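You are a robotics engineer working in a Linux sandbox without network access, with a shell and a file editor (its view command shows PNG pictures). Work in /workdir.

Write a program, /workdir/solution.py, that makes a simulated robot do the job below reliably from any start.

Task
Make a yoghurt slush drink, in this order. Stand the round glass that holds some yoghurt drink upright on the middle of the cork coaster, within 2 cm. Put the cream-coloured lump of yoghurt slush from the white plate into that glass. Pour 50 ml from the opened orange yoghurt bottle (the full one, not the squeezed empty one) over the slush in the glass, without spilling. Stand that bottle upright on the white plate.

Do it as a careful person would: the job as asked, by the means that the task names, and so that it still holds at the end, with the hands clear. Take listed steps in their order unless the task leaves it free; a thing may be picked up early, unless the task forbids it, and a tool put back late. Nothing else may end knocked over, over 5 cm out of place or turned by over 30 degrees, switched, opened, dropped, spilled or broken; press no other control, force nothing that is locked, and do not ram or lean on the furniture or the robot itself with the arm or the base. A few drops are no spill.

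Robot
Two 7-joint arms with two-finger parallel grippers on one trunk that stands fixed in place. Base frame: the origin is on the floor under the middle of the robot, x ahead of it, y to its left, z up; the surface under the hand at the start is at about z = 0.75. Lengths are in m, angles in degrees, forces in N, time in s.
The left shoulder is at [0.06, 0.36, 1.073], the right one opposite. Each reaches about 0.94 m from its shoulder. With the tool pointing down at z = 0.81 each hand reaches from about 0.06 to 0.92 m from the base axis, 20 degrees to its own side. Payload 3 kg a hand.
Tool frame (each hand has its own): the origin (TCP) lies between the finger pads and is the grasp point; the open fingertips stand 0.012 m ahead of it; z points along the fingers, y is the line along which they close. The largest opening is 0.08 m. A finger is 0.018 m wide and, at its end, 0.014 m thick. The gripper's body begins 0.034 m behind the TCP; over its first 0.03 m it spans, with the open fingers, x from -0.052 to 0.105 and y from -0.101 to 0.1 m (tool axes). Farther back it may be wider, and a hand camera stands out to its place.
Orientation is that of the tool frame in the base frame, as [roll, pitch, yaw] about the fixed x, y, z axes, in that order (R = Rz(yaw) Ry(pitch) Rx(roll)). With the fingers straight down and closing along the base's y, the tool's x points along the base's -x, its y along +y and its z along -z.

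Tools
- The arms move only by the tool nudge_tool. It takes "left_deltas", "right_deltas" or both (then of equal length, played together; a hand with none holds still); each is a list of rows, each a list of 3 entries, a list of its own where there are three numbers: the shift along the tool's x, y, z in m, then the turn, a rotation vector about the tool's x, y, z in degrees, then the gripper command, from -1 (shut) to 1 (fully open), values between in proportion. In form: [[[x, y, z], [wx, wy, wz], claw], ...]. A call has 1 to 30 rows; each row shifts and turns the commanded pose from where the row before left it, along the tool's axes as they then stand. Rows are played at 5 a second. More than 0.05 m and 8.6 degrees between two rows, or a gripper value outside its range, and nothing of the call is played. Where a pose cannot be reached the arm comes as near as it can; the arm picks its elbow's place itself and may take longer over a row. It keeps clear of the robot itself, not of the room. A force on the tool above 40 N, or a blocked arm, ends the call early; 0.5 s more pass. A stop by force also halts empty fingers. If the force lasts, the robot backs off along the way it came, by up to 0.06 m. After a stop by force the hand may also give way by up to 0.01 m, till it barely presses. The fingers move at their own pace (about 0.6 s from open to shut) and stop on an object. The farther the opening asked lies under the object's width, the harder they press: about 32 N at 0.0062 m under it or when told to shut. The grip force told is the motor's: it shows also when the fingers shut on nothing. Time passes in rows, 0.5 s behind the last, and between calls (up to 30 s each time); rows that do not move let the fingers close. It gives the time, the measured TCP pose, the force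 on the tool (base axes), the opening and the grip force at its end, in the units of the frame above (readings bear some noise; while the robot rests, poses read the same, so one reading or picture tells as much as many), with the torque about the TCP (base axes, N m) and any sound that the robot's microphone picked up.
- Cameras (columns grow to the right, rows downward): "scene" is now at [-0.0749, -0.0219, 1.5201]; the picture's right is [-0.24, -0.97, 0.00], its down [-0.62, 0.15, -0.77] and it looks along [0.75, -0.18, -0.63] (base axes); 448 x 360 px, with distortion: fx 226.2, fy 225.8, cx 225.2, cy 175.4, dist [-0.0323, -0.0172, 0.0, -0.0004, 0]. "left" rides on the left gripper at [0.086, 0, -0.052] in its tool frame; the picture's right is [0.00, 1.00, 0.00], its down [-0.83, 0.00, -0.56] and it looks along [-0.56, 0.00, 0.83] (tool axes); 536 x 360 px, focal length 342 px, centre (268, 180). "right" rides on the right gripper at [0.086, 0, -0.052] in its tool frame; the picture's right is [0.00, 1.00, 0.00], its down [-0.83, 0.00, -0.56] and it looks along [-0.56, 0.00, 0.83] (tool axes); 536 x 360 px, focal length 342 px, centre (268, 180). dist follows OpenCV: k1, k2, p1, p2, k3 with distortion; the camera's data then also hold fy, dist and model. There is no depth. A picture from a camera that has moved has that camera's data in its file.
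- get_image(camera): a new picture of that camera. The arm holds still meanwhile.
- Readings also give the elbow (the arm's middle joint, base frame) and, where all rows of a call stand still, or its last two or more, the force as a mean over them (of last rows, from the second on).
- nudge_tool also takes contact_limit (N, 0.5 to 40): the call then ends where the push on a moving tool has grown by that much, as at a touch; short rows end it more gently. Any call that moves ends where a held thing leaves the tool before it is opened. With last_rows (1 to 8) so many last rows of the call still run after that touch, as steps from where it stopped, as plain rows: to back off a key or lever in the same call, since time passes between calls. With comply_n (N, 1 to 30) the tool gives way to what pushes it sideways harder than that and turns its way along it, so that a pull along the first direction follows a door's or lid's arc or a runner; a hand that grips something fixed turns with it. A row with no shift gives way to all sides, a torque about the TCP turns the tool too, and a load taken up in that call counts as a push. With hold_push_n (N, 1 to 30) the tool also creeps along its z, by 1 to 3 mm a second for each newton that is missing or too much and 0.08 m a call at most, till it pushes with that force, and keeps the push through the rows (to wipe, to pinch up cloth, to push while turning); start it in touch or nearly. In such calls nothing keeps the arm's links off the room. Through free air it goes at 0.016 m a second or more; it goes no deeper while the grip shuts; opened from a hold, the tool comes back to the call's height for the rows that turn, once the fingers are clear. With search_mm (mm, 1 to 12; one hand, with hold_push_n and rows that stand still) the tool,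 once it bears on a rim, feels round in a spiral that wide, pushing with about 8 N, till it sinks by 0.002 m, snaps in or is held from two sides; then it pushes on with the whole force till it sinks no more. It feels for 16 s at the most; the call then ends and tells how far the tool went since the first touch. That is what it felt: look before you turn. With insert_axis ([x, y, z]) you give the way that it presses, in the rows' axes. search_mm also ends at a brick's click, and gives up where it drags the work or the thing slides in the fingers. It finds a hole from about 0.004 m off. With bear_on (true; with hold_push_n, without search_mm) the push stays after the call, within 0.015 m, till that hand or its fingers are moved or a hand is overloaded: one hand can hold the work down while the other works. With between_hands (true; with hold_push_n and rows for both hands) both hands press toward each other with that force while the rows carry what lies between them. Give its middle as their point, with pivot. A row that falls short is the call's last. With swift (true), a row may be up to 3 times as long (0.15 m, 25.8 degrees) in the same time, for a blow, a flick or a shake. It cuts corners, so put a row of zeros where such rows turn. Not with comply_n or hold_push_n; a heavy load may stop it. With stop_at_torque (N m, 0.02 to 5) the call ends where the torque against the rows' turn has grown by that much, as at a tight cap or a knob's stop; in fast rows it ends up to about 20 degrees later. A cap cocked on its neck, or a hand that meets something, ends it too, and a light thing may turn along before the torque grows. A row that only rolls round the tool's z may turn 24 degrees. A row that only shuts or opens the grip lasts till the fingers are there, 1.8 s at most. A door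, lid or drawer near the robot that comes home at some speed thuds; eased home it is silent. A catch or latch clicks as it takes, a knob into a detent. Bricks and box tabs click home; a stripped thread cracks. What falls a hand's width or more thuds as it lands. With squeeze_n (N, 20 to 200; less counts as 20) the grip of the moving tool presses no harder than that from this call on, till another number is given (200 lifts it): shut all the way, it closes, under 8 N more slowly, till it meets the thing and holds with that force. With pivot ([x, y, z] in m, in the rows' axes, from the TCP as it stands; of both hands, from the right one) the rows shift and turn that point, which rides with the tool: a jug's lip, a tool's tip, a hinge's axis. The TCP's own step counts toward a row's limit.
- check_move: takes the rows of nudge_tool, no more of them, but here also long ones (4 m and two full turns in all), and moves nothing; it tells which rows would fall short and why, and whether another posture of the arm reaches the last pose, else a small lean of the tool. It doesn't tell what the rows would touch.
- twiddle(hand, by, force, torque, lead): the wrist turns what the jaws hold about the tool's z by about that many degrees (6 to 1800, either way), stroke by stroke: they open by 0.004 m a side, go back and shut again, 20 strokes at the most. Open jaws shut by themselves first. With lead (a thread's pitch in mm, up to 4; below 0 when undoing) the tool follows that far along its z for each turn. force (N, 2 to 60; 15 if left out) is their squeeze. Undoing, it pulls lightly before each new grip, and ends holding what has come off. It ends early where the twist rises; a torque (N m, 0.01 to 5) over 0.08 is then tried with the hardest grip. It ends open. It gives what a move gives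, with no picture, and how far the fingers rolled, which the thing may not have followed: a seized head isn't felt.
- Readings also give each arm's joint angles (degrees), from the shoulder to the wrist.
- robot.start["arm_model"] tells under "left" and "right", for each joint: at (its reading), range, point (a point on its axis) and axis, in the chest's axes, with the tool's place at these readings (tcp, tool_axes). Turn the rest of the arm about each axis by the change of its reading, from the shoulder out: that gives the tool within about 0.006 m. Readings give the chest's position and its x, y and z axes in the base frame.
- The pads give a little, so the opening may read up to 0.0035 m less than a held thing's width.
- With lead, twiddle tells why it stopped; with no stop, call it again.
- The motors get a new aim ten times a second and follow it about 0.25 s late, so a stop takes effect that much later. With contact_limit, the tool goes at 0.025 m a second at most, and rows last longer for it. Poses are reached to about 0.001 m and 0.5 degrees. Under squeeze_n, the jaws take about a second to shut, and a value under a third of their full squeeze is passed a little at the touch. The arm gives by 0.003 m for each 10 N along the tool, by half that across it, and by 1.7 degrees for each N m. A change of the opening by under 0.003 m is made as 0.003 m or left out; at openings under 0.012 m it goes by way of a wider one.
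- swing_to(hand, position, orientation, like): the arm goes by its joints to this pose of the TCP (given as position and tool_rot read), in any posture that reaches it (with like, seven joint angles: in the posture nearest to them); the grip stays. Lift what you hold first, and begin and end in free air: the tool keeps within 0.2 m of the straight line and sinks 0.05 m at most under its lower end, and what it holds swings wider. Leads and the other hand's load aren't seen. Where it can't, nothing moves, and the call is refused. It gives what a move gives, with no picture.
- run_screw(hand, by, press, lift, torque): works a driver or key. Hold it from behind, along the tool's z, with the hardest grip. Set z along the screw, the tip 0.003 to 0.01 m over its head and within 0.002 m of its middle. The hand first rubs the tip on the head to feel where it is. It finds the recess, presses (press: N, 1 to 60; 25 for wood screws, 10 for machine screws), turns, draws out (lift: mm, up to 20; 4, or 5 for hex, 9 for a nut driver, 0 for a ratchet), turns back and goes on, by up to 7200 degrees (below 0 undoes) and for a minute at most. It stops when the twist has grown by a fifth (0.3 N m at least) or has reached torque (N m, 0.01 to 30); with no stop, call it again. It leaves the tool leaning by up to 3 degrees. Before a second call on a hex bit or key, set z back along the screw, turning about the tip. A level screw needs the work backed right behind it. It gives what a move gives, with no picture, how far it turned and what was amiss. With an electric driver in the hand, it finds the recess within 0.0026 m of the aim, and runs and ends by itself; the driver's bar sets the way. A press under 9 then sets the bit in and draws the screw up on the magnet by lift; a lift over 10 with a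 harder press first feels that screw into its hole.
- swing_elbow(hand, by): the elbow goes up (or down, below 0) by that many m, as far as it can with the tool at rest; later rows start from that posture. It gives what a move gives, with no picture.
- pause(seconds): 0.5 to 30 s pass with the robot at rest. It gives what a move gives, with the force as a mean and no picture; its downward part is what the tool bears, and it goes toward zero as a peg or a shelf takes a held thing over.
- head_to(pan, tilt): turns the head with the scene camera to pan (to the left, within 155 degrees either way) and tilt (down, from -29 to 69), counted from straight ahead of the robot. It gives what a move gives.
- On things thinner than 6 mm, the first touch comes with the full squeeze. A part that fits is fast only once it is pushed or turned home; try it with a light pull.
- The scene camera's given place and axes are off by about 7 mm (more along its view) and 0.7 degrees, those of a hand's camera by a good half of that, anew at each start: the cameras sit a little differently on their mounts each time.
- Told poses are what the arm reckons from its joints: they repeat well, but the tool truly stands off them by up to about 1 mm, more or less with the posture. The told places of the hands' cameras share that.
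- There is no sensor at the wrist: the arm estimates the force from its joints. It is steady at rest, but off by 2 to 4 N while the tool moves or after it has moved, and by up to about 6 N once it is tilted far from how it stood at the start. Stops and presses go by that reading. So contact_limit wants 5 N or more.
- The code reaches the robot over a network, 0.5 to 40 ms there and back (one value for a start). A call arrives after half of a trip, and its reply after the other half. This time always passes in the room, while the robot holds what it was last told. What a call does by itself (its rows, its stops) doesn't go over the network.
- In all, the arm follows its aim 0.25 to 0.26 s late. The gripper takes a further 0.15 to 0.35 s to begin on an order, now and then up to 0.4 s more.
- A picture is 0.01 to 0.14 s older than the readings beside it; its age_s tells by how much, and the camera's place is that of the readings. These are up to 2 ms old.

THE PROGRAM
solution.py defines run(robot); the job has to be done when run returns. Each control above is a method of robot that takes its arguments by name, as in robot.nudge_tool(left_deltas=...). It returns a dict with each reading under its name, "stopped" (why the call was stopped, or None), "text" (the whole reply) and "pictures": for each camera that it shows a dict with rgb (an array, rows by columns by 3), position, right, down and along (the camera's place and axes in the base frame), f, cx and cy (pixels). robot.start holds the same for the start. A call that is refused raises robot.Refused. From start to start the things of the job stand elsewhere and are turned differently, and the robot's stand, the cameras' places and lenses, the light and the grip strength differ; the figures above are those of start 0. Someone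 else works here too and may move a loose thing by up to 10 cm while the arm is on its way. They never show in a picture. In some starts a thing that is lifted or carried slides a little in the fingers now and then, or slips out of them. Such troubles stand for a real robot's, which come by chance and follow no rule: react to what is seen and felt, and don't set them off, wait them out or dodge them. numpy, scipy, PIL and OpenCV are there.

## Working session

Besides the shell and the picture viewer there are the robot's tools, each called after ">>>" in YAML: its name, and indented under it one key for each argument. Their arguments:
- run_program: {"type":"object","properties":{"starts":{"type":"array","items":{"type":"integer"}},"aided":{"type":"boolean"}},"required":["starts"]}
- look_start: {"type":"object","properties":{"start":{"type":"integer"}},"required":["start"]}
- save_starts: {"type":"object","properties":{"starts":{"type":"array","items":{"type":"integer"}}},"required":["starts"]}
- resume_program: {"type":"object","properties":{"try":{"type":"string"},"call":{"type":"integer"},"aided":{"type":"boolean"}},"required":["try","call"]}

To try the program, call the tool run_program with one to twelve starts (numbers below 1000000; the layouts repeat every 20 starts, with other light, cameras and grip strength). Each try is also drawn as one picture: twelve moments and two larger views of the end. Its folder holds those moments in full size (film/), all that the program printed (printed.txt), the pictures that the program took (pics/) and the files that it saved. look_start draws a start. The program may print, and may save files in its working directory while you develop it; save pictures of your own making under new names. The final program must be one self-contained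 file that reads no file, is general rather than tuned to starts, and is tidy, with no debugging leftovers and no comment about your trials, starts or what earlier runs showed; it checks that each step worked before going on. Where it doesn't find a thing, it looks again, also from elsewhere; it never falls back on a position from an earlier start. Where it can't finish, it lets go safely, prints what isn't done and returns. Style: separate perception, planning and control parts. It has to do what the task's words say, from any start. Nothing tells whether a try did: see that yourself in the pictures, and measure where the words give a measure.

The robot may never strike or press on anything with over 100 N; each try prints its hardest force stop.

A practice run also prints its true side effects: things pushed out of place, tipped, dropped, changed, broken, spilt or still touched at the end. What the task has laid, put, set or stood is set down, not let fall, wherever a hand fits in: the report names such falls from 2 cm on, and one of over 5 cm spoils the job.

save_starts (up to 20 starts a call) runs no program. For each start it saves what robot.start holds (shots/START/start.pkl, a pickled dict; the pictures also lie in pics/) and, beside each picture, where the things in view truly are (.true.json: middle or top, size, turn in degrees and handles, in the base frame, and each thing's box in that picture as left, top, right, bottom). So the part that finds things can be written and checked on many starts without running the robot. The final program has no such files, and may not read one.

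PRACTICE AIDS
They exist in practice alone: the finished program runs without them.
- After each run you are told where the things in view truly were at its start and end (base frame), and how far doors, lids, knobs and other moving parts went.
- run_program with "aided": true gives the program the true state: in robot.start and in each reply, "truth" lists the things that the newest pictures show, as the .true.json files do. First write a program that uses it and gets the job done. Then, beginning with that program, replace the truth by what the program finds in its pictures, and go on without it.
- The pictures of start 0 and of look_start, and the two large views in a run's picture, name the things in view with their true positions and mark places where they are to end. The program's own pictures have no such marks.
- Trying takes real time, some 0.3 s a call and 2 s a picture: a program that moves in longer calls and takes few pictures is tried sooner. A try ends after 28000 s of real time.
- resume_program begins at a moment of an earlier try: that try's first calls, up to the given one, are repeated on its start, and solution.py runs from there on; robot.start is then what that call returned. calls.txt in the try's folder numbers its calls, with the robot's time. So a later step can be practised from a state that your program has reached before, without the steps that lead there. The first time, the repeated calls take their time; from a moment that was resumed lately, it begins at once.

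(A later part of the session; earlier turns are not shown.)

```bash
cd /workdir; ls; ls dev; wc -l dev/*.py; cat dev/lib0.py; cat dev/kin.py
```

```text
dev
pics
runs
shots
solution.py
start0
tools_summary.py
ba.py
ba2.py
cal.pkl
cam.py
f1.py
k1.py
kin.py
lib0.py
m1.py
mont.py
pk.py
s3.py
sweep.py
sweep2.py
   50 dev/ba.py
   39 dev/ba2.py
   26 dev/cam.py
   19 dev/f1.py
   26 dev/k1.py
   41 dev/kin.py
   68 dev/lib0.py
    7 dev/m1.py
    8 dev/mont.py
   10 dev/pk.py
   15 dev/s3.py
   40 dev/sweep.py
   52 dev/sweep2.py
  401 total
import numpy as np, pickle, time
from scipy.spatial.transform import Rotation as Rot
from PIL import Image
def Rm(rpy): return Rot.from_euler('xyz', rpy, degrees=True).as_matrix()
DOWN = np.diag([-1.,1.,-1.])
def Rz(a): return Rot.from_euler('z', a, degrees=True).as_matrix()
def Ry(a): return Rot.from_euler('y', a, degrees=True).as_matrix()
def Rx(a): return Rot.from_euler('x', a, degrees=True).as_matrix()
class Ctl:
    def __init__(s, robot):
        s.r=robot; s.last=robot.start; s.claw={'left':1.,'right':1.}; s.n=0
    def pose(s,h): return np.array(s.last[h+'_position']), Rm(s.last[h+'_tool_rot'])
    def rows(s,h,p,R,claw,step=0.04,rstep=8):
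        p0,R0=s.pose(h); rv=Rot.from_matrix(R0.T@R).as_rotvec()
        n=int(max(1,np.ceil(np.linalg.norm(p-p0)/step),np.ceil(np.degrees(np.linalg.norm(rv))/rstep)))
        rows=[];Rc=R0
        for i in range(n):
            rows.append([(Rc.T@(p-p0)/n).tolist(),(np.degrees(rv)/n).tolist(),claw]); Rc=Rc@Rot.from_rotvec(rv/n).as_matrix()
        return rows
    def go(s,h,p,R=None,claw=None,step=0.04,rstep=8,**kw):
        if R is None: R=s.pose(h)[1]
        if claw is not None: s.claw[h]=claw
        rows=s.rows(h,np.array(p,float),R,s.claw[h],step,rstep)
        for i in range(0,len(rows),30):
            s.last=s.r.nudge_tool(**{h+'_deltas':rows[i:i+30]},**kw)
            if s.last['stopped']: print('STOPPED',s.last['stopped']); break
        q,Q=s.pose(h)
        print('go',h,np.round(p,4),'err',np.round((q-p)*1000,1),round(np.degrees(Rot.from_matrix(Q.T@R).magnitude()),2),'F',s.last[h+'_ft_force'],'T',s.last[h+'_ft_torque'],'w',s.last[h+'_grip_width'],'t',s.last['time_s'],s.last[h+'_joint angles'],list(s.last.get('pictures',{})))
        return s.last
    def pic(s,c,name=None):
        r=s.r.get_image(camera=c); p=r['pictures'][c]
        s.n+=1
        pickle.dump({'pic':p,'truth':r.get('truth'),'read':{k:v for k,v in r.items() if k!='pictures'}},open(f'p{s.n:02d}_{name or c}.pkl','wb'))
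        return p
def truth(rep):
    return {t['name']:t for t in rep['truth']}
def rpy(R): return Rot.from_matrix(R).as_euler('xyz',degrees=True).tolist()
def tr(rep,*names):
    for t in rep.get('truth',[]):
        if any(n in t['name'] for n in names): print('   TRUTH',{k:v for k,v in t.items() if k not in('box',)})
def extra(rep):
    print('   ',{k:v for k,v in rep.items() if not any(k.endswith(e) for e in('position','tool_rot','angles','elbow','axes','tilt','text','truth','pictures','z of'))})
def swing(c,h,p,R,K=None):
    kw={}
    if K is not None:
        q0=np.array([[np.degrees(np.arctan2(K.pts[0][1]-p[1],p[0]-0.06))*(1 if h=='left' else -1),20,0,110,0,50,q7] for q7 in(-170,-60,60)])
        q,e=K.ik(np.array(p),np.array([R]*3),q0,pull=0.2); m=np.minimum(q-K.lo,K.hi-q).min(1); m[e>0.001]=-1
        kw['like']=q[m.argmax()].tolist(); print('like',np.round(q[m.argmax()]),m.max())
    c.last=c.r.swing_to(hand=h,position=list(map(float,p)),orientation=rpy(R),**kw)
    print('swing',h,c.last[h+'_position'],c.last[h+'_joint angles'],c.last['stopped'],c.last['time_s'])
def lip_pose(g,az,alpha,th,h=0.019,zrim=0.848):
    a=np.radians(az);t=np.radians(th); f=np.array([np.cos(a),np.sin(a),0]);up=np.array([0,0,1.])
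    u=np.sin(t)*f+np.cos(t)*up; v=np.cos(t)*f-np.sin(t)*up
    inset=0.018
    lip=np.array([g[0],g[1],0])-(0.034-inset)*f+up*(zrim+0.006+inset/np.tan(np.radians(max(th,20))))
    return lip-0.023*v-h*u, tool(az,alpha+th,1)
import builtins
_log=open('log.txt','w')
def print(*a,**k): builtins.print(*a,file=_log,flush=True)
def both(c,pl,Rl,pr,Rr):
    n=max(len(c.rows('left',np.array(pl),Rl,1)),len(c.rows('right',np.array(pr),Rr,1)))
    out={}
    for h,p,R in(('left',pl,Rl),('right',pr,Rr)):
        p0,R0=c.pose(h); rv=Rot.from_matrix(R0.T@R).as_rotvec(); rows=[];Rc=R0
        for i in range(n):
            rows.append([(Rc.T@(np.array(p)-p0)/n).tolist(),(np.degrees(rv)/n).tolist(),1]); Rc=Rc@Rot.from_rotvec(rv/n).as_matrix()
        out[h+'_deltas']=rows
    c.last=c.r.nudge_tool(**out); print('both',c.last['left_position'],c.last['right_position'],c.last['left_joint angles'],c.last['right_joint angles'],c.last['stopped'])
import numpy as np
from scipy.spatial.transform import Rotation as Rot
def skew(a): return np.array([[0,-a[2],a[1]],[a[2],0,-a[0]],[-a[1],a[0],0]])
class Kin:
    def __init__(s,start,hand):
        m=start['arm_model'][hand]; A=np.array(start['chest axes']).T; o=np.array(start['chest position'])
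        s.at=np.array(m['at']); s.lo,s.hi=np.array(m['range']).T
        s.pts=np.array(m['point'])@A.T+o; ax=np.array(m['axis'])@A.T; s.ax=ax/np.linalg.norm(ax,axis=1)[:,None]
        s.tcp=A@np.array(m['tcp'])+o; s.R=Rot.from_matrix(A@np.array(m['tool_axes']).T).as_matrix()
        s.K=np.array([skew(a) for a in s.ax]); s.K2=s.K@s.K
    def fk(s,q):
        q=np.radians(np.atleast_2d(q)-s.at); n=len(q)
        R=np.tile(np.eye(3),(n,1,1)); t=np.zeros((n,3)); P=np.zeros((n,7,3)); A=np.zeros((n,7,3))
        for j in range(7):
            P[:,j]=R@s.pts[j]+t; A[:,j]=R@s.ax[j]
            Rj=np.eye(3)+np.sin(q[:,j])[:,None,None]*s.K[j]+(1-np.cos(q[:,j]))[:,None,None]*s.K2[j]
            R=R@Rj; t=P[:,j]-R@s.pts[j]
        return R@s.tcp+t,R@s.R,P,A
    def ik(s,p,R,q0,iters=60,pull=0.0,rest=None):
        q=np.array(np.atleast_2d(q0),float); n=len(q)
        mid=(s.lo+s.hi)/2 if rest is None else rest
        for it in range(iters):
            x,Q,P,A=s.fk(q)
            e=np.hstack([p-x,0.3*Rot.from_matrix(R@Q.transpose(0,2,1)).as_rotvec()])
            J=np.concatenate([np.cross(A,x[:,None]-P),0.3*A],2).transpose(0,2,1)
            Jp=J.transpose(0,2,1)@np.linalg.inv(J@J.transpose(0,2,1)+2e-4*np.eye(6))
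            dq=(Jp@e[...,None])[...,0]
            if pull and it<iters-8:
                u=(q-(s.lo+s.hi)/2)/((s.hi-s.lo)/2)
                g=-pull*(u**3*2+0.3*np.radians(q-mid)*np.array([1,0,1,0,1,0,0])*0.5)
                dq+=g-(Jp@(J@g[...,None]))[...,0]
            dq*=np.minimum(1,0.35/np.maximum(1e-9,np.abs(dq).max(1)))[:,None]
            q=np.clip(q+np.degrees(dq),s.lo,s.hi)
        x,Q,P,A=s.fk(q)
        err=np.linalg.norm(p-x,axis=1)+0.3*Rot.from_matrix(R@Q.transpose(0,2,1)).magnitude()
        return q,err
def tool(az,pitch,top):
    a,b=np.radians(az),np.radians(pitch)
    h=np.array([np.cos(a),np.sin(a),0]);up=np.array([0,0,1.])
    z=np.cos(b)*h-np.sin(b)*up; x=(np.sin(b)*h+np.cos(b)*up)*(1 if top else -1)
    return np.stack([x,np.cross(z,x),z],1)
```

```bash
cd /workdir; cat dev/cam.py dev/sweep2.py dev/ba.py dev/ba2.py dev/pk.py dev/mont.py; cat solution.py | tail -60
```

```text
import numpy as np, cv2, pickle
def proj(p,X):
    X=np.atleast_2d(X)-p['position']
    x=X@p['right'];y=X@p['down'];z=X@p['along']
    a=x/z;b=y/z
    if 'dist' in p:
        k1,k2,p1,p2,k3=p['dist'];r2=a*a+b*b;s=1+k1*r2+k2*r2*r2+k3*r2**3
        a,b=a*s+2*p1*a*b+p2*(r2+2*a*a),b*s+p1*(r2+2*b*b)+2*p2*a*b
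    return np.stack([p['cx']+p['f']*a,p['cy']+p.get('fy',p['f'])*b],-1)
def ortho(p,origin,u,v,ur,vr,res):
    us=np.arange(ur[0],ur[1],res);vs=np.arange(vr[1],vr[0],-res)
    U,V=np.meshgrid(us,vs)
    X=np.array(origin)+U[...,None]*np.array(u)+V[...,None]*np.array(v)
    q=proj(p,X.reshape(-1,3)).reshape(*U.shape,2).astype(np.float32)-0.5
    return cv2.remap(p['rgb'],q[...,0],q[...,1],cv2.INTER_CUBIC)
def grid(im,ur,vr,res,step=0.01):
    im=im.copy(); ov=im.copy()
    for u in np.arange(np.ceil(ur[0]/step)*step,ur[1],step):
        x=int(round((u-ur[0])/res)); cv2.line(ov,(x,0),(x,im.shape[0]),(255,0,0) if abs(u)<1e-6 else (0,0,255),1)
    for v in np.arange(np.ceil(vr[0]/step)*step,vr[1],step):
        y=int(round((vr[1]-v)/res)); cv2.line(ov,(0,y),(im.shape[1],y),(255,0,0) if abs(v)<1e-6 else (0,0,255),1)
    return cv2.addWeighted(im,0.75,ov,0.25,0)
def side(p,c,ur=(-0.05,0.05),vr=(-0.01,0.11),res=0.0002):
    d=np.array(c)-p['position'];d[2]=0;d/=np.linalg.norm(d)
    u=np.array([d[1],-d[0],0])
    return grid(ortho(p,c,u,[0,0,1],ur,vr,res),ur,vr,res)
import sys;sys.path.insert(0,'/workdir/dev')
from cam import *
import glob,time
from PIL import Image
TABLE=0.75
def plane_h(p,z):
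    K=np.array([[p['f'],0,p['cx']-.5],[0,p['f'],p['cy']-.5],[0,0,1]]); Rm=np.array([p['right'],p['down'],p['along']])
    return K@Rm@np.array([[1,0,-p['position'][0]],[0,1,-p['position'][1]],[0,0,z-p['position'][2]]])
def band(p):
    g=np.log(p['rgb'].astype(np.float32).mean(2)+15)
    b=cv2.GaussianBlur(g,(0,0),0.8)-cv2.GaussianBlur(g,(0,0),2.5)
    b[275:,:160]=0;b[275:,375:]=0
    return b
def stereo(ref,others,win=(7,7),thr=0.75):
    a=band(ref); aa=cv2.blur(a*a,win); bs=[band(p) for p in others]
    floor=np.percentile(aa[:270],30)*2
    best=np.full(a.shape,-1,np.float32); H=np.zeros(a.shape,np.float32)
    top=ref['position'][2]-TABLE
    base=max(np.linalg.norm(p['position']-ref['position']) for p in others)
    zs=top-1/np.arange(1/(top+0.03),1/(top-0.32),0.7/(ref['f']*base))
    for z in zs:
        inv=np.linalg.inv(plane_h(ref,TABLE+z)); sc=[]
        for p,b in zip(others,bs):
            w=cv2.warpPerspective(b,plane_h(p,TABLE+z)@inv,a.shape[::-1],flags=cv2.INTER_LINEAR|cv2.WARP_INVERSE_MAP)
            sc.append(2*cv2.blur(a*w,win)/(aa+cv2.blur(w*w,win)+2*floor))
        s=np.minimum(*sc) if len(sc)==2 else np.sort(sc,0)[1]
        m=s>best; best[m]=s[m];H[m]=z
    ok=(best>thr)&(a*a>aa*0.5)
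    v,u=np.nonzero(ok); h=H[ok]
    d=ref['along']+np.outer((u+.5-ref['cx'])/ref['f'],ref['right'])+np.outer((v+.5-ref['cy'])/ref['f'],ref['down'])
    return ref['position']+d*((TABLE+h-ref['position'][2])/d[:,2])[:,None]
def draw(P,res=0.002):
    im=np.zeros((int(0.8/res),int(1.4/res)))
    i=((1.05-P[:,0])/res).astype(int);j=((0.8-P[:,1])/res).astype(int);ok=(i>=0)&(i<im.shape[0])&(j>=0)&(j<im.shape[1])
    np.maximum.at(im,(i[ok],j[ok]),P[ok,2]-TABLE+0.015)
    im=cv2.dilate(im,np.ones((2,2)))
    return cv2.applyColorMap(np.clip(im/0.3*255,0,255).astype(np.uint8),cv2.COLORMAP_TURBO)[:,:,::-1]
if __name__=='__main__':
    from scipy.spatial import cKDTree
    out=[]
    for d in sys.argv[1:]:
        P=[]
        t=time.time()
        for side in 'LR':
            pics=[pickle.load(open(f,'rb'))['pic'] for f in sorted(glob.glob(f'runs/{d}/p*_sv{side}.pkl'))]
            for r,o in((4,(3,1)),(4,(5,7)),(7,(8,4)),(7,(6,4)),(3,(4,8)),(8,(3,7))):
                Q=stereo(pics[r],[pics[k] for k in o],thr=0.7)
                n=cKDTree(Q).query_ball_point(Q,0.007,return_length=True)
                P.append(Q[n>=8])
        print(time.time()-t)
        out.append(draw(np.vstack(P)))
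    Image.fromarray(np.vstack([np.hstack(out[i:i+2]) for i in range(0,len(out),2)])).save('pics/a.png')
import sys;sys.path.insert(0,'/workdir/dev')
from cam import *
import glob
from scipy.optimize import least_squares
from scipy.spatial.transform import Rotation as Rot
from scipy.ndimage import map_coordinates
from PIL import Image
np.set_printoptions(precision=2,suppress=True,linewidth=200)
def corr(p,x):
    A=np.array([p['right'],p['down'],p['along']]).T; q=dict(p)
    q['position']=p['position']+A@x[:3]; B=A@Rot.from_rotvec(x[3:6]).as_matrix(); q['right'],q['down'],q['along']=B.T
    return q
def yellow(p):
    im=cv2.GaussianBlur(p['rgb'].astype(np.float32),(0,0),0.7)+4
    return (im[...,0]-im[...,2])/im.sum(2)
def outline(p,c,prof,n=90):
    a=np.linspace(0,2*np.pi,n,endpoint=False)
    X=np.vstack([np.c_[r*np.cos(a),r*np.sin(a),np.full(n,z)] for r,z in prof])
    u=proj(p,X+c); k=cv2.convexHull(u.astype(np.float32),returnPoints=False)[:,0]
    u=u[k]; t=np.roll(u,-1,0)-np.roll(u,1,0); N=np.c_[t[:,1],-t[:,0]]; N/=np.linalg.norm(N,axis=1)[:,None]
    if ((u-u.mean(0))*N).sum()<0: N=-N
    return X[k],u,N
def edges(F,u,N,R):
    s=np.arange(-R,R+.01,0.25); P=u[:,None]+s[None,:,None]*N[:,None]
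    v=map_coordinates(F,[P[...,1]-.5,P[...,0]-.5],order=3,mode='nearest',prefilter=False)
    g=v[:,:-4]-v[:,4:]; k=g.argmax(1); ok=(u[:,0]>R)&(u[:,0]<536-R)&(u[:,1]>R)&(u[:,1]<270)
    return u+N*s[2:-2][k][:,None],ok
def calib(d,side):
    D=[pickle.load(open(f,'rb')) for f in sorted(glob.glob(f'runs/{d}/p*_cal{side}.pkl'))]; pics=[x['pic'] for x in D]
    co=[t for t in D[0]['truth'] if t['name']=='coaster'][0]['centre']
    x=np.r_[np.zeros(6),co[0],co[1],0.75,0]; prof=[(0.05,0.0),(0.05,0.006)]
    Fs=[yellow(p) for p in pics]
    for R in (12,5,3):
        obs=[]
        for p,F in zip(pics,Fs):
            X,u,N=outline(corr(p,x),x[6:9],prof); e,ok=edges(F,u,N,R); obs.append((p,X[ok],e[ok],N[ok]))
        def res(x): return np.concatenate([((proj(corr(p,x),X+x[6:9])-e)*N).sum(1)+x[9] for p,X,e,N in obs]+[[(x[8]-0.75)*3000]])
        s=least_squares(res,x,loss='soft_l1',f_scale=0.5,x_scale=[1e-3]*9+[1]); x=s.x
    print(d,side,'t mm',x[:3]*1e3,'rot',np.degrees(x[3:6]),'coaster err',(x[6:9]-[co[0],co[1],0.75])*1e3,'bias %.2f rms %.2f'%(x[9],s.fun.std()))
    return x,D
if __name__=='__main__':
    out={}
    for d in ['007_start0','007_start7','007_start13','007_start22']:
        for side in 'LR': out[d,side]=calib(d,side)[0]
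    pickle.dump(out,open('dev/cal.pkl','wb'))
    ims=[]
    for f in sorted(glob.glob('runs/007_start0/p*hand.pkl')):
        p=corr(pickle.load(open(f,'rb'))['pic'],out['007_start0','R'])
        ims.append(grid(ortho(p,[0.5,0.12,1.1],[-1,0,0],[0,0,1],(-0.13,0.13),(-0.03,0.14),0.0004),(-0.13,0.13),(-0.03,0.14),0.0004))
    Image.fromarray(np.hstack(ims)).save('pics/a.png')
import sys;sys.path.insert(0,'/workdir/dev')
from ba import *
import itertools
def rays(p,u):
    d=p['along']+np.outer((u[:,0]-p['cx'])/p['f'],p['right'])+np.outer((u[:,1]-p['cy'])/p['f'],p['down'])
    return d/np.linalg.norm(d,axis=1)[:,None]
def rect(p):
    res=0.0008; c=p['position']+p['along']*(0.76-p['position'][2])/p['along'][2]
    im=ortho(p,c,[1,0,0],[0,1,0],(-0.3,0.3),(-0.3,0.3),res)
    g=cv2.cvtColor(im,cv2.COLOR_RGB2GRAY)
    k,d=cv2.SIFT_create(contrastThreshold=0.015,enable_precise_upscale=True).detectAndCompute(g,None)
    k=np.array([q.pt for q in k]); X=c+np.c_[-0.3+k[:,0]*res,0.3-k[:,1]*res,0*k[:,0]]
    u=proj(p,X); ok=(u[:,0]>8)&(u[:,0]<528)&(u[:,1]>8)&(u[:,1]<272)
    return u[ok],d[ok],X[ok]
def gap(p,q,u,v):
    a=rays(p,u);b=rays(q,v);n=np.cross(a,b);s=np.linalg.norm(n,axis=1);n/=s[:,None]
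    B=q['position']-p['position']; t=(np.cross(B,b)*n).sum(1)/s
    return n@B,p['position']+a*t[:,None]
out={}
for d in ['007_start0','007_start7','007_start13','007_start22']:
  for side in 'LR':
    D=[pickle.load(open(f,'rb')) for f in sorted(glob.glob(f'runs/{d}/p*_cal{side}.pkl')+glob.glob(f'runs/{d}/p*_sv{side}.pkl'))]; pics=[x['pic'] for x in D]
    co=np.array([t for t in D[-1]['truth'] if t['name']=='coaster'][0]['centre'])
    F=[rect(p) for p in pics]; M=[]
    for i,j in itertools.combinations(range(len(pics)),2):
        if np.linalg.norm(pics[i]['position']-pics[j]['position'])<0.04: continue
        m=[a for a,b in cv2.BFMatcher().knnMatch(F[i][1],F[j][1],k=2) if a.distance<0.7*b.distance]
        if not m: continue
        u=F[i][0][[a.queryIdx for a in m]];v=F[j][0][[a.trainIdx for a in m]]
        g,X=gap(pics[i],pics[j],u,v); ok=(abs(g)<0.018)&(X[:,2]>0.72)&(X[:,2]<0.95)
        if ok.sum()>5: M.append((i,j,u[ok][:60],v[ok][:60],(np.linalg.norm(X[ok,:2]-co[:2],axis=1)<0.038)[:60]))
    def res(x):
        P=[corr(p,x) for p in pics]; r=[]
        for i,j,u,v,c in M:
            g,X=gap(P[i],P[j],u,v); r+=[g*1e3,(X[c,2]-0.756)*300]
        return np.concatenate(r)
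    s=least_squares(res,np.zeros(6),loss='soft_l1',f_scale=0.4,x_scale=1e-3); s=least_squares(res,s.x,loss='cauchy',f_scale=0.4,x_scale=1e-3); x=s.x
    print(d,side,len(s.fun),'t',x[:3]*1e3,'rot',np.degrees(x[3:]),'mad %.2f'%np.median(abs(s.fun))); out[d,side]=x
pickle.dump(out,open('dev/cal.pkl','wb'))
import sys,pickle,glob,numpy as np,cv2
from PIL import Image
out=sys.argv[1]; cols=int(sys.argv[2]); x0,y0,x1,y1,sc=map(float,sys.argv[3].split(','))
ims=[]
for f in sys.argv[4:]:
    im=pickle.load(open(f,'rb'))['pic']['rgb'][int(y0):int(y1),int(x0):int(x1)]
    im=cv2.resize(im,None,fx=sc,fy=sc,interpolation=cv2.INTER_CUBIC if sc>1 else cv2.INTER_AREA).copy()
    cv2.putText(im,f.split('/')[-1][:-4],(2,12),0,0.45,(255,0,0),1); ims.append(im)
while len(ims)%cols: ims.append(ims[0]*0)
Image.fromarray(np.vstack([np.hstack(ims[i:i+cols]) for i in range(0,len(ims),cols)])).save(out)
import sys
from PIL import Image
out=sys.argv[1]; cols=int(sys.argv[2]); fs=sys.argv[3:]
ims=[Image.open(f).convert('RGB') for f in fs]
w=max(i.width for i in ims);h=max(i.height for i in ims)
W=Image.new('RGB',(w*cols,h*((len(ims)+cols-1)//cols)))
for k,i in enumerate(ims): W.paste(i,(w*(k%cols),h*(k//cols)))
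W.save(out)
class Kin:
    def __init__(s,start,hand):
        m=start['arm_model'][hand]; A=np.array(start['chest axes']).T; o=np.array(start['chest position'])
        s.at=np.array(m['at']); s.lo,s.hi=np.array(m['range']).T
        s.pts=np.array(m['point'])@A.T+o; ax=np.array(m['axis'])@A.T; s.ax=ax/np.linalg.norm(ax,axis=1)[:,None]
        s.tcp=A@np.array(m['tcp'])+o; s.R=Rot.from_matrix(A@np.array(m['tool_axes']).T).as_matrix()
        s.K=np.array([skew(a) for a in s.ax]); s.K2=s.K@s.K
    def fk(s,q):
        q=np.radians(np.atleast_2d(q)-s.at); n=len(q)
        R=np.tile(np.eye(3),(n,1,1)); t=np.zeros((n,3)); P=np.zeros((n,7,3)); A=np.zeros((n,7,3))
        for j in range(7):
            P[:,j]=R@s.pts[j]+t; A[:,j]=R@s.ax[j]
            Rj=np.eye(3)+np.sin(q[:,j])[:,None,None]*s.K[j]+(1-np.cos(q[:,j]))[:,None,None]*s.K2[j]
            R=R@Rj; t=P[:,j]-R@s.pts[j]
        return R@s.tcp+t,R@s.R,P,A
    def ik(s,p,R,q0,iters=60,pull=0.0,rest=None):
        q=np.array(np.atleast_2d(q0),float); n=len(q)
        mid=(s.lo+s.hi)/2 if rest is None else rest
        for it in range(iters):
            x,Q,P,A=s.fk(q)
            e=np.hstack([p-x,0.3*Rot.from_matrix(R@Q.transpose(0,2,1)).as_rotvec()])
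            J=np.concatenate([np.cross(A,x[:,None]-P),0.3*A],2).transpose(0,2,1)
            Jp=J.transpose(0,2,1)@np.linalg.inv(J@J.transpose(0,2,1)+2e-4*np.eye(6))
            dq=(Jp@e[...,None])[...,0]
            if pull and it<iters-8:
                u=(q-(s.lo+s.hi)/2)/((s.hi-s.lo)/2)
                g=-pull*(u**3*2+0.3*np.radians(q-mid)*np.array([1,0,1,0,1,0,0])*0.5)
                dq+=g-(Jp@(J@g[...,None]))[...,0]
            dq*=np.minimum(1,0.35/np.maximum(1e-9,np.abs(dq).max(1)))[:,None]
            q=np.clip(q+np.degrees(dq),s.lo,s.hi)
        x,Q,P,A=s.fk(q)
        err=np.linalg.norm(p-x,axis=1)+0.3*Rot.from_matrix(R@Q.transpose(0,2,1)).magnitude()
        return q,err
def tool(az,pitch,top):
    a,b=np.radians(az),np.radians(pitch)
    h=np.array([np.cos(a),np.sin(a),0]);up=np.array([0,0,1.])
    z=np.cos(b)*h-np.sin(b)*up; x=(np.sin(b)*h+np.cos(b)*up)*(1 if top else -1)
    return np.stack([x,np.cross(z,x),z],1)
def run(robot):
    c=Ctl(robot); pickle.dump(robot.start,open('start.pkl','wb'))
    KL=Kin(robot.start,'left'); KR=Kin(robot.start,'right')
    co=np.array(truth(robot.start)['coaster']['centre'])
    for x,pitch,yl,yr in((0.42,108,0.48,-0.12),(0.66,98,0.46,-0.16),(0.66,98,0.20,None)):
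        R=tool(0,pitch,0)
        for dx,dy in((0,0),(0,-0.06),(-0.06,-0.06)):
            both(c,[x+dx,yl+dy,1.2],R,[x+dx,(yr or -0.36)+dy,1.2],R)
            c.pic('left','svL')
            if yr: c.pic('right','svR')
    both(c,[0.4,0.5,1.2],DOWN,[0.4,-0.45,1.2],DOWN)
    for h,K,park in(('left',KL,[0.4,0.5,1.2]),('right',KR,[0.4,-0.45,1.2])):
        for az,pitch,off in((0,120,(0,0)),(0,80,(0.08,0.05)),(70,95,(-0.1,0.0)),(-70,95,(0.1,-0.06)),(150,110,(0,0.04)),(-140,100,(-0.08,-0.04)),(20,100,(0.12,-0.03))):
            R=tool(az,pitch,0); cam=co-0.33*(R@[-0.56,0,0.83])+R@[0,off[0],0]+off[1]*(R@[-0.83,0,-0.56]); p=cam-R@[0.086,0,-0.052]
            p[2]=max(p[2],1.0)
            try: swing(c,h,p,R,K)
            except robot.Refused as e: print(e); continue
            robot.pause(seconds=0.5); c.pic(h,'cal'+h[0].upper())
        swing(c,h,park,DOWN,K)
    both(c,[0.5,0.12,1.1],Rz(0)@DOWN,[0.4,-0.45,1.2],DOWN)
    swing(c,'right',[0.5,-0.2,1.2],tool(90,56,0),KR); c.pic('right','hand')
    c.go('left',[0.5,0.12,1.1],Rz(90)@DOWN); c.pic('right','hand')
```

```bash
cd /workdir; python dev/pk.py pics/a.png 3 0,0,536,360,1 runs/007_start13/p0[2-4]_sv*.pkl runs/007_start13/p0[89]_sv*.pkl runs/007_start13/p1[0-4]_sv*.pkl | tail -1; ls runs/007_start13 | head -50; cat dev/f1.py
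```

```text
calls.txt
film
film.png
log.txt
p01_svL.pkl
p02_svR.pkl
p03_svL.pkl
p04_svR.pkl
p05_svL.pkl
p06_svR.pkl
p07_svL.pkl
p08_svR.pkl
p09_svL.pkl
p10_svR.pkl
p11_svL.pkl
p12_svR.pkl
p13_svL.pkl
p14_svL.pkl
p15_svL.pkl
p16_calL.pkl
p17_calL.pkl
p18_calL.pkl
p19_calL.pkl
p20_calL.pkl
p21_calL.pkl
p22_calL.pkl
p23_calR.pkl
p24_calR.pkl
p25_calR.pkl
p26_calR.pkl
p27_calR.pkl
p28_calR.pkl
p29_calR.pkl
p30_hand.pkl
p31_hand.pkl
pics
printed.txt
solution.py
start.pkl
import sys;sys.path.insert(0,'/workdir/dev')
from cam import *
import glob
from PIL import Image
rows=[]
for d,side in (('006_start13','R'),('006_start6','L')):
    pics=[pickle.load(open(f,'rb'))['pic'] for f in sorted(glob.glob(f'runs/{d}/p*_sv{side}.pkl'))]
    m=np.median([p['rgb'] for p in pics],0).astype(np.uint8)
    r=[]
    for x0 in (20,375):
        im=cv2.resize(m[275:360,x0:x0+140],None,fx=5.5,fy=5.5,interpolation=cv2.INTER_CUBIC)
        im=(255*(im/255.)**0.7).astype(np.uint8)
        for x in range(0,140,10):
            cv2.putText(im,str(x0+x),(int(x*5.5),12),0,0.4,(255,0,0),1); cv2.line(im,(int(x*5.5),0),(int(x*5.5),25),(255,0,0))
        for y in range(5,85,10):
            cv2.putText(im,str(275+y),(0,int(y*5.5)),0,0.4,(255,0,0),1); cv2.line(im,(0,int(y*5.5)),(35,int(y*5.5)),(255,0,0))
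        r.append(im)
    rows.append(np.hstack(r))
Image.fromarray(np.vstack(rows)).save('pics/a.png')
```

View /workdir/pics/a.png

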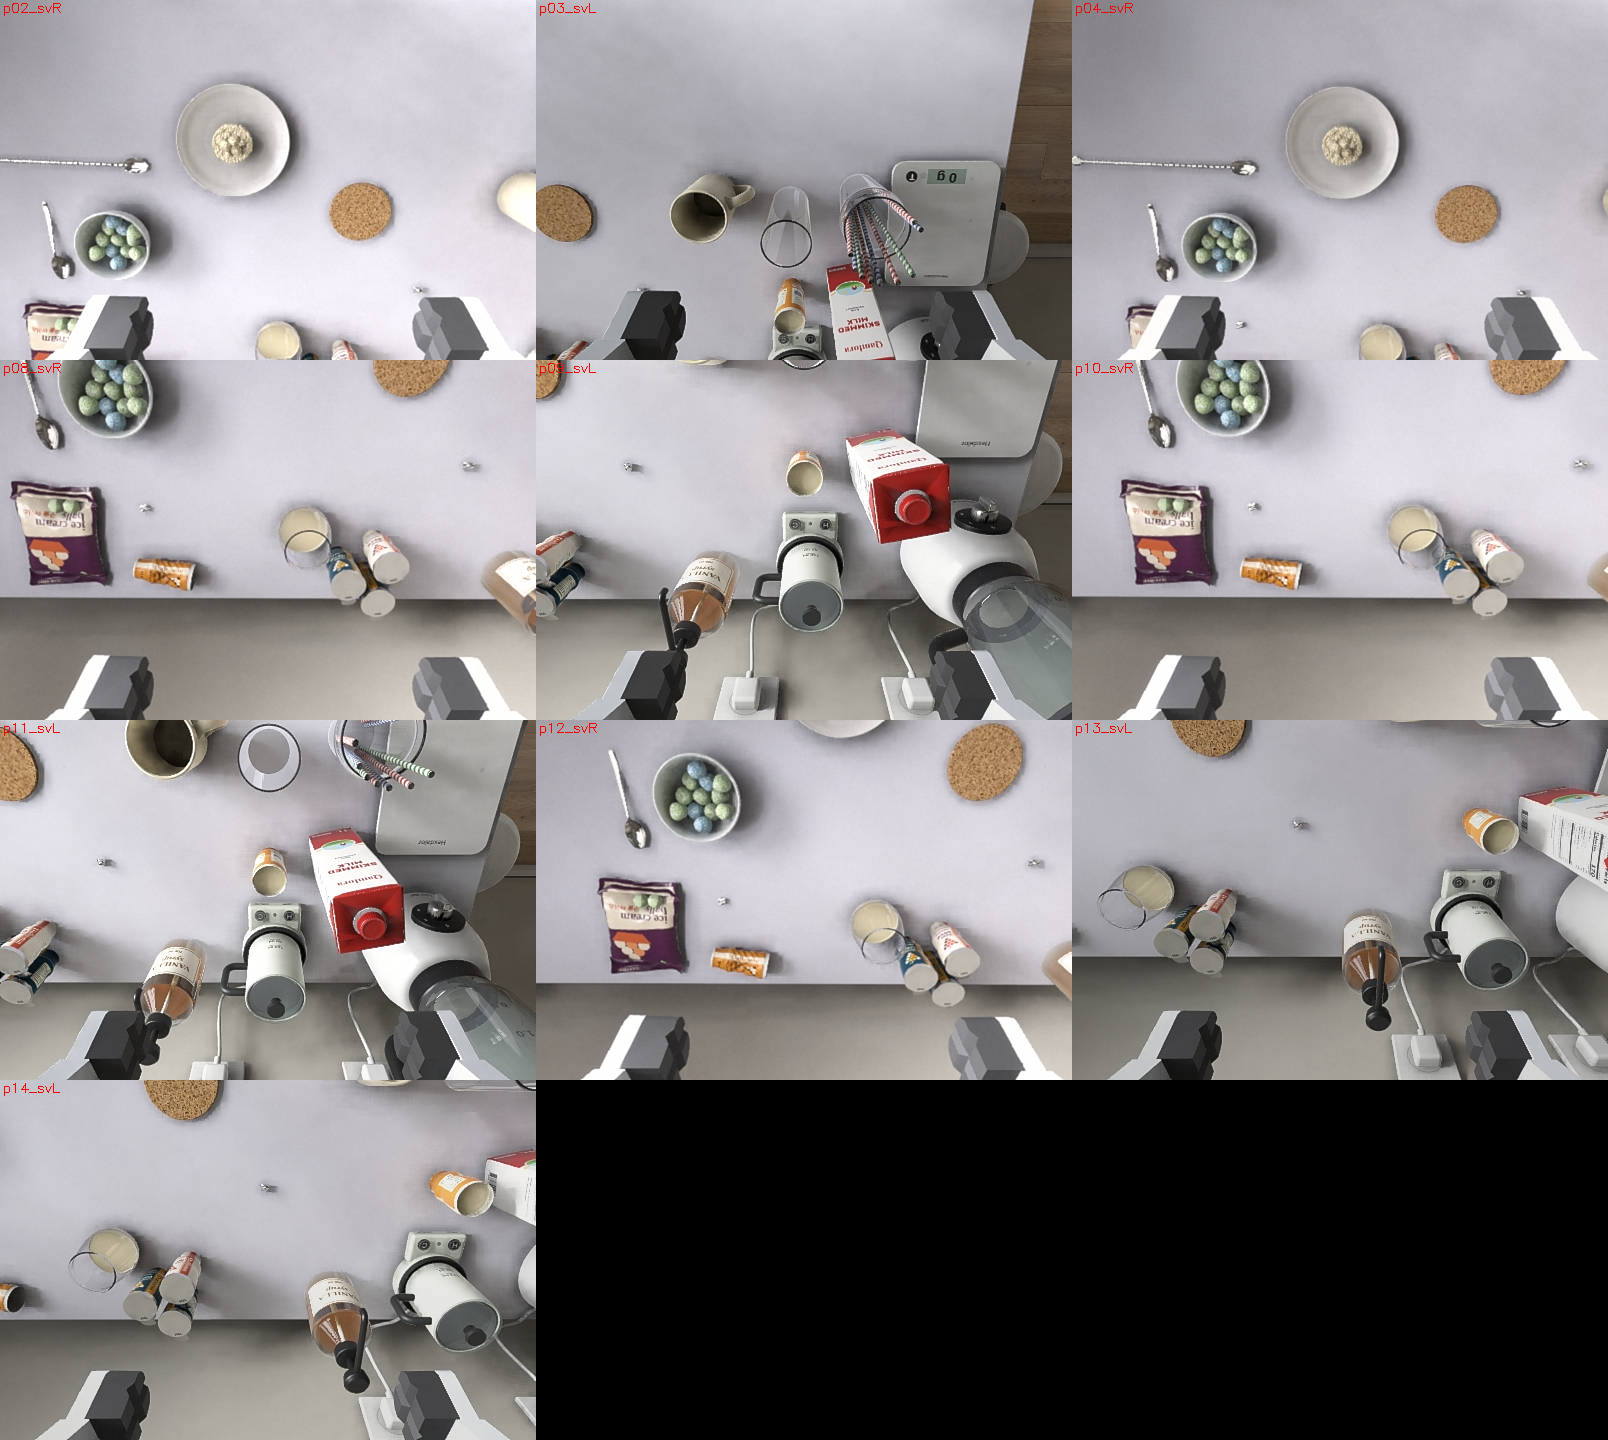

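```bash
cd /workdir; ls runs/005_start0 | tr '\n' ' '; ls runs/004_start0 | tr '\n' ' '; python dev/pk.py pics/a.png 3 0,0,536,360,1 runs/005_start0/p*_L24a.pkl runs/005_start0/p*_L40a.pkl runs/005_start0/p*_L56a.pkl runs/005_start0/p*_L72a.pkl runs/005_start0/p*_R24.pkl runs/005_start0/p*_R72.pkl
```

```text
calls.txt film film.png p01_obs.pkl p02_L24a.pkl p03_R24.pkl p04_L28a.pkl p05_R28.pkl p06_L32a.pkl p07_R32.pkl p08_L36a.pkl p09_R36.pkl p10_L40a.pkl p11_R40.pkl p12_L44a.pkl p13_R44.pkl p14_L48a.pkl p15_R48.pkl p16_L52a.pkl p17_R52.pkl p18_L56a.pkl p19_R56.pkl p20_L60a.pkl p21_R60.pkl p22_L64a.pkl p23_R64.pkl p24_L68a.pkl p25_R68.pkl p26_L72a.pkl p27_R72.pkl p28_L76a.pkl p29_R76.pkl p30_L80a.pkl p31_R80.pkl p32_left.pkl p33_right.pkl pics printed.txt solution.py calls.txt film film.png p01_left.pkl p02_left.pkl p03_left.pkl p04_left.pkl p05_left.pkl pics printed.txt solution.py 
```

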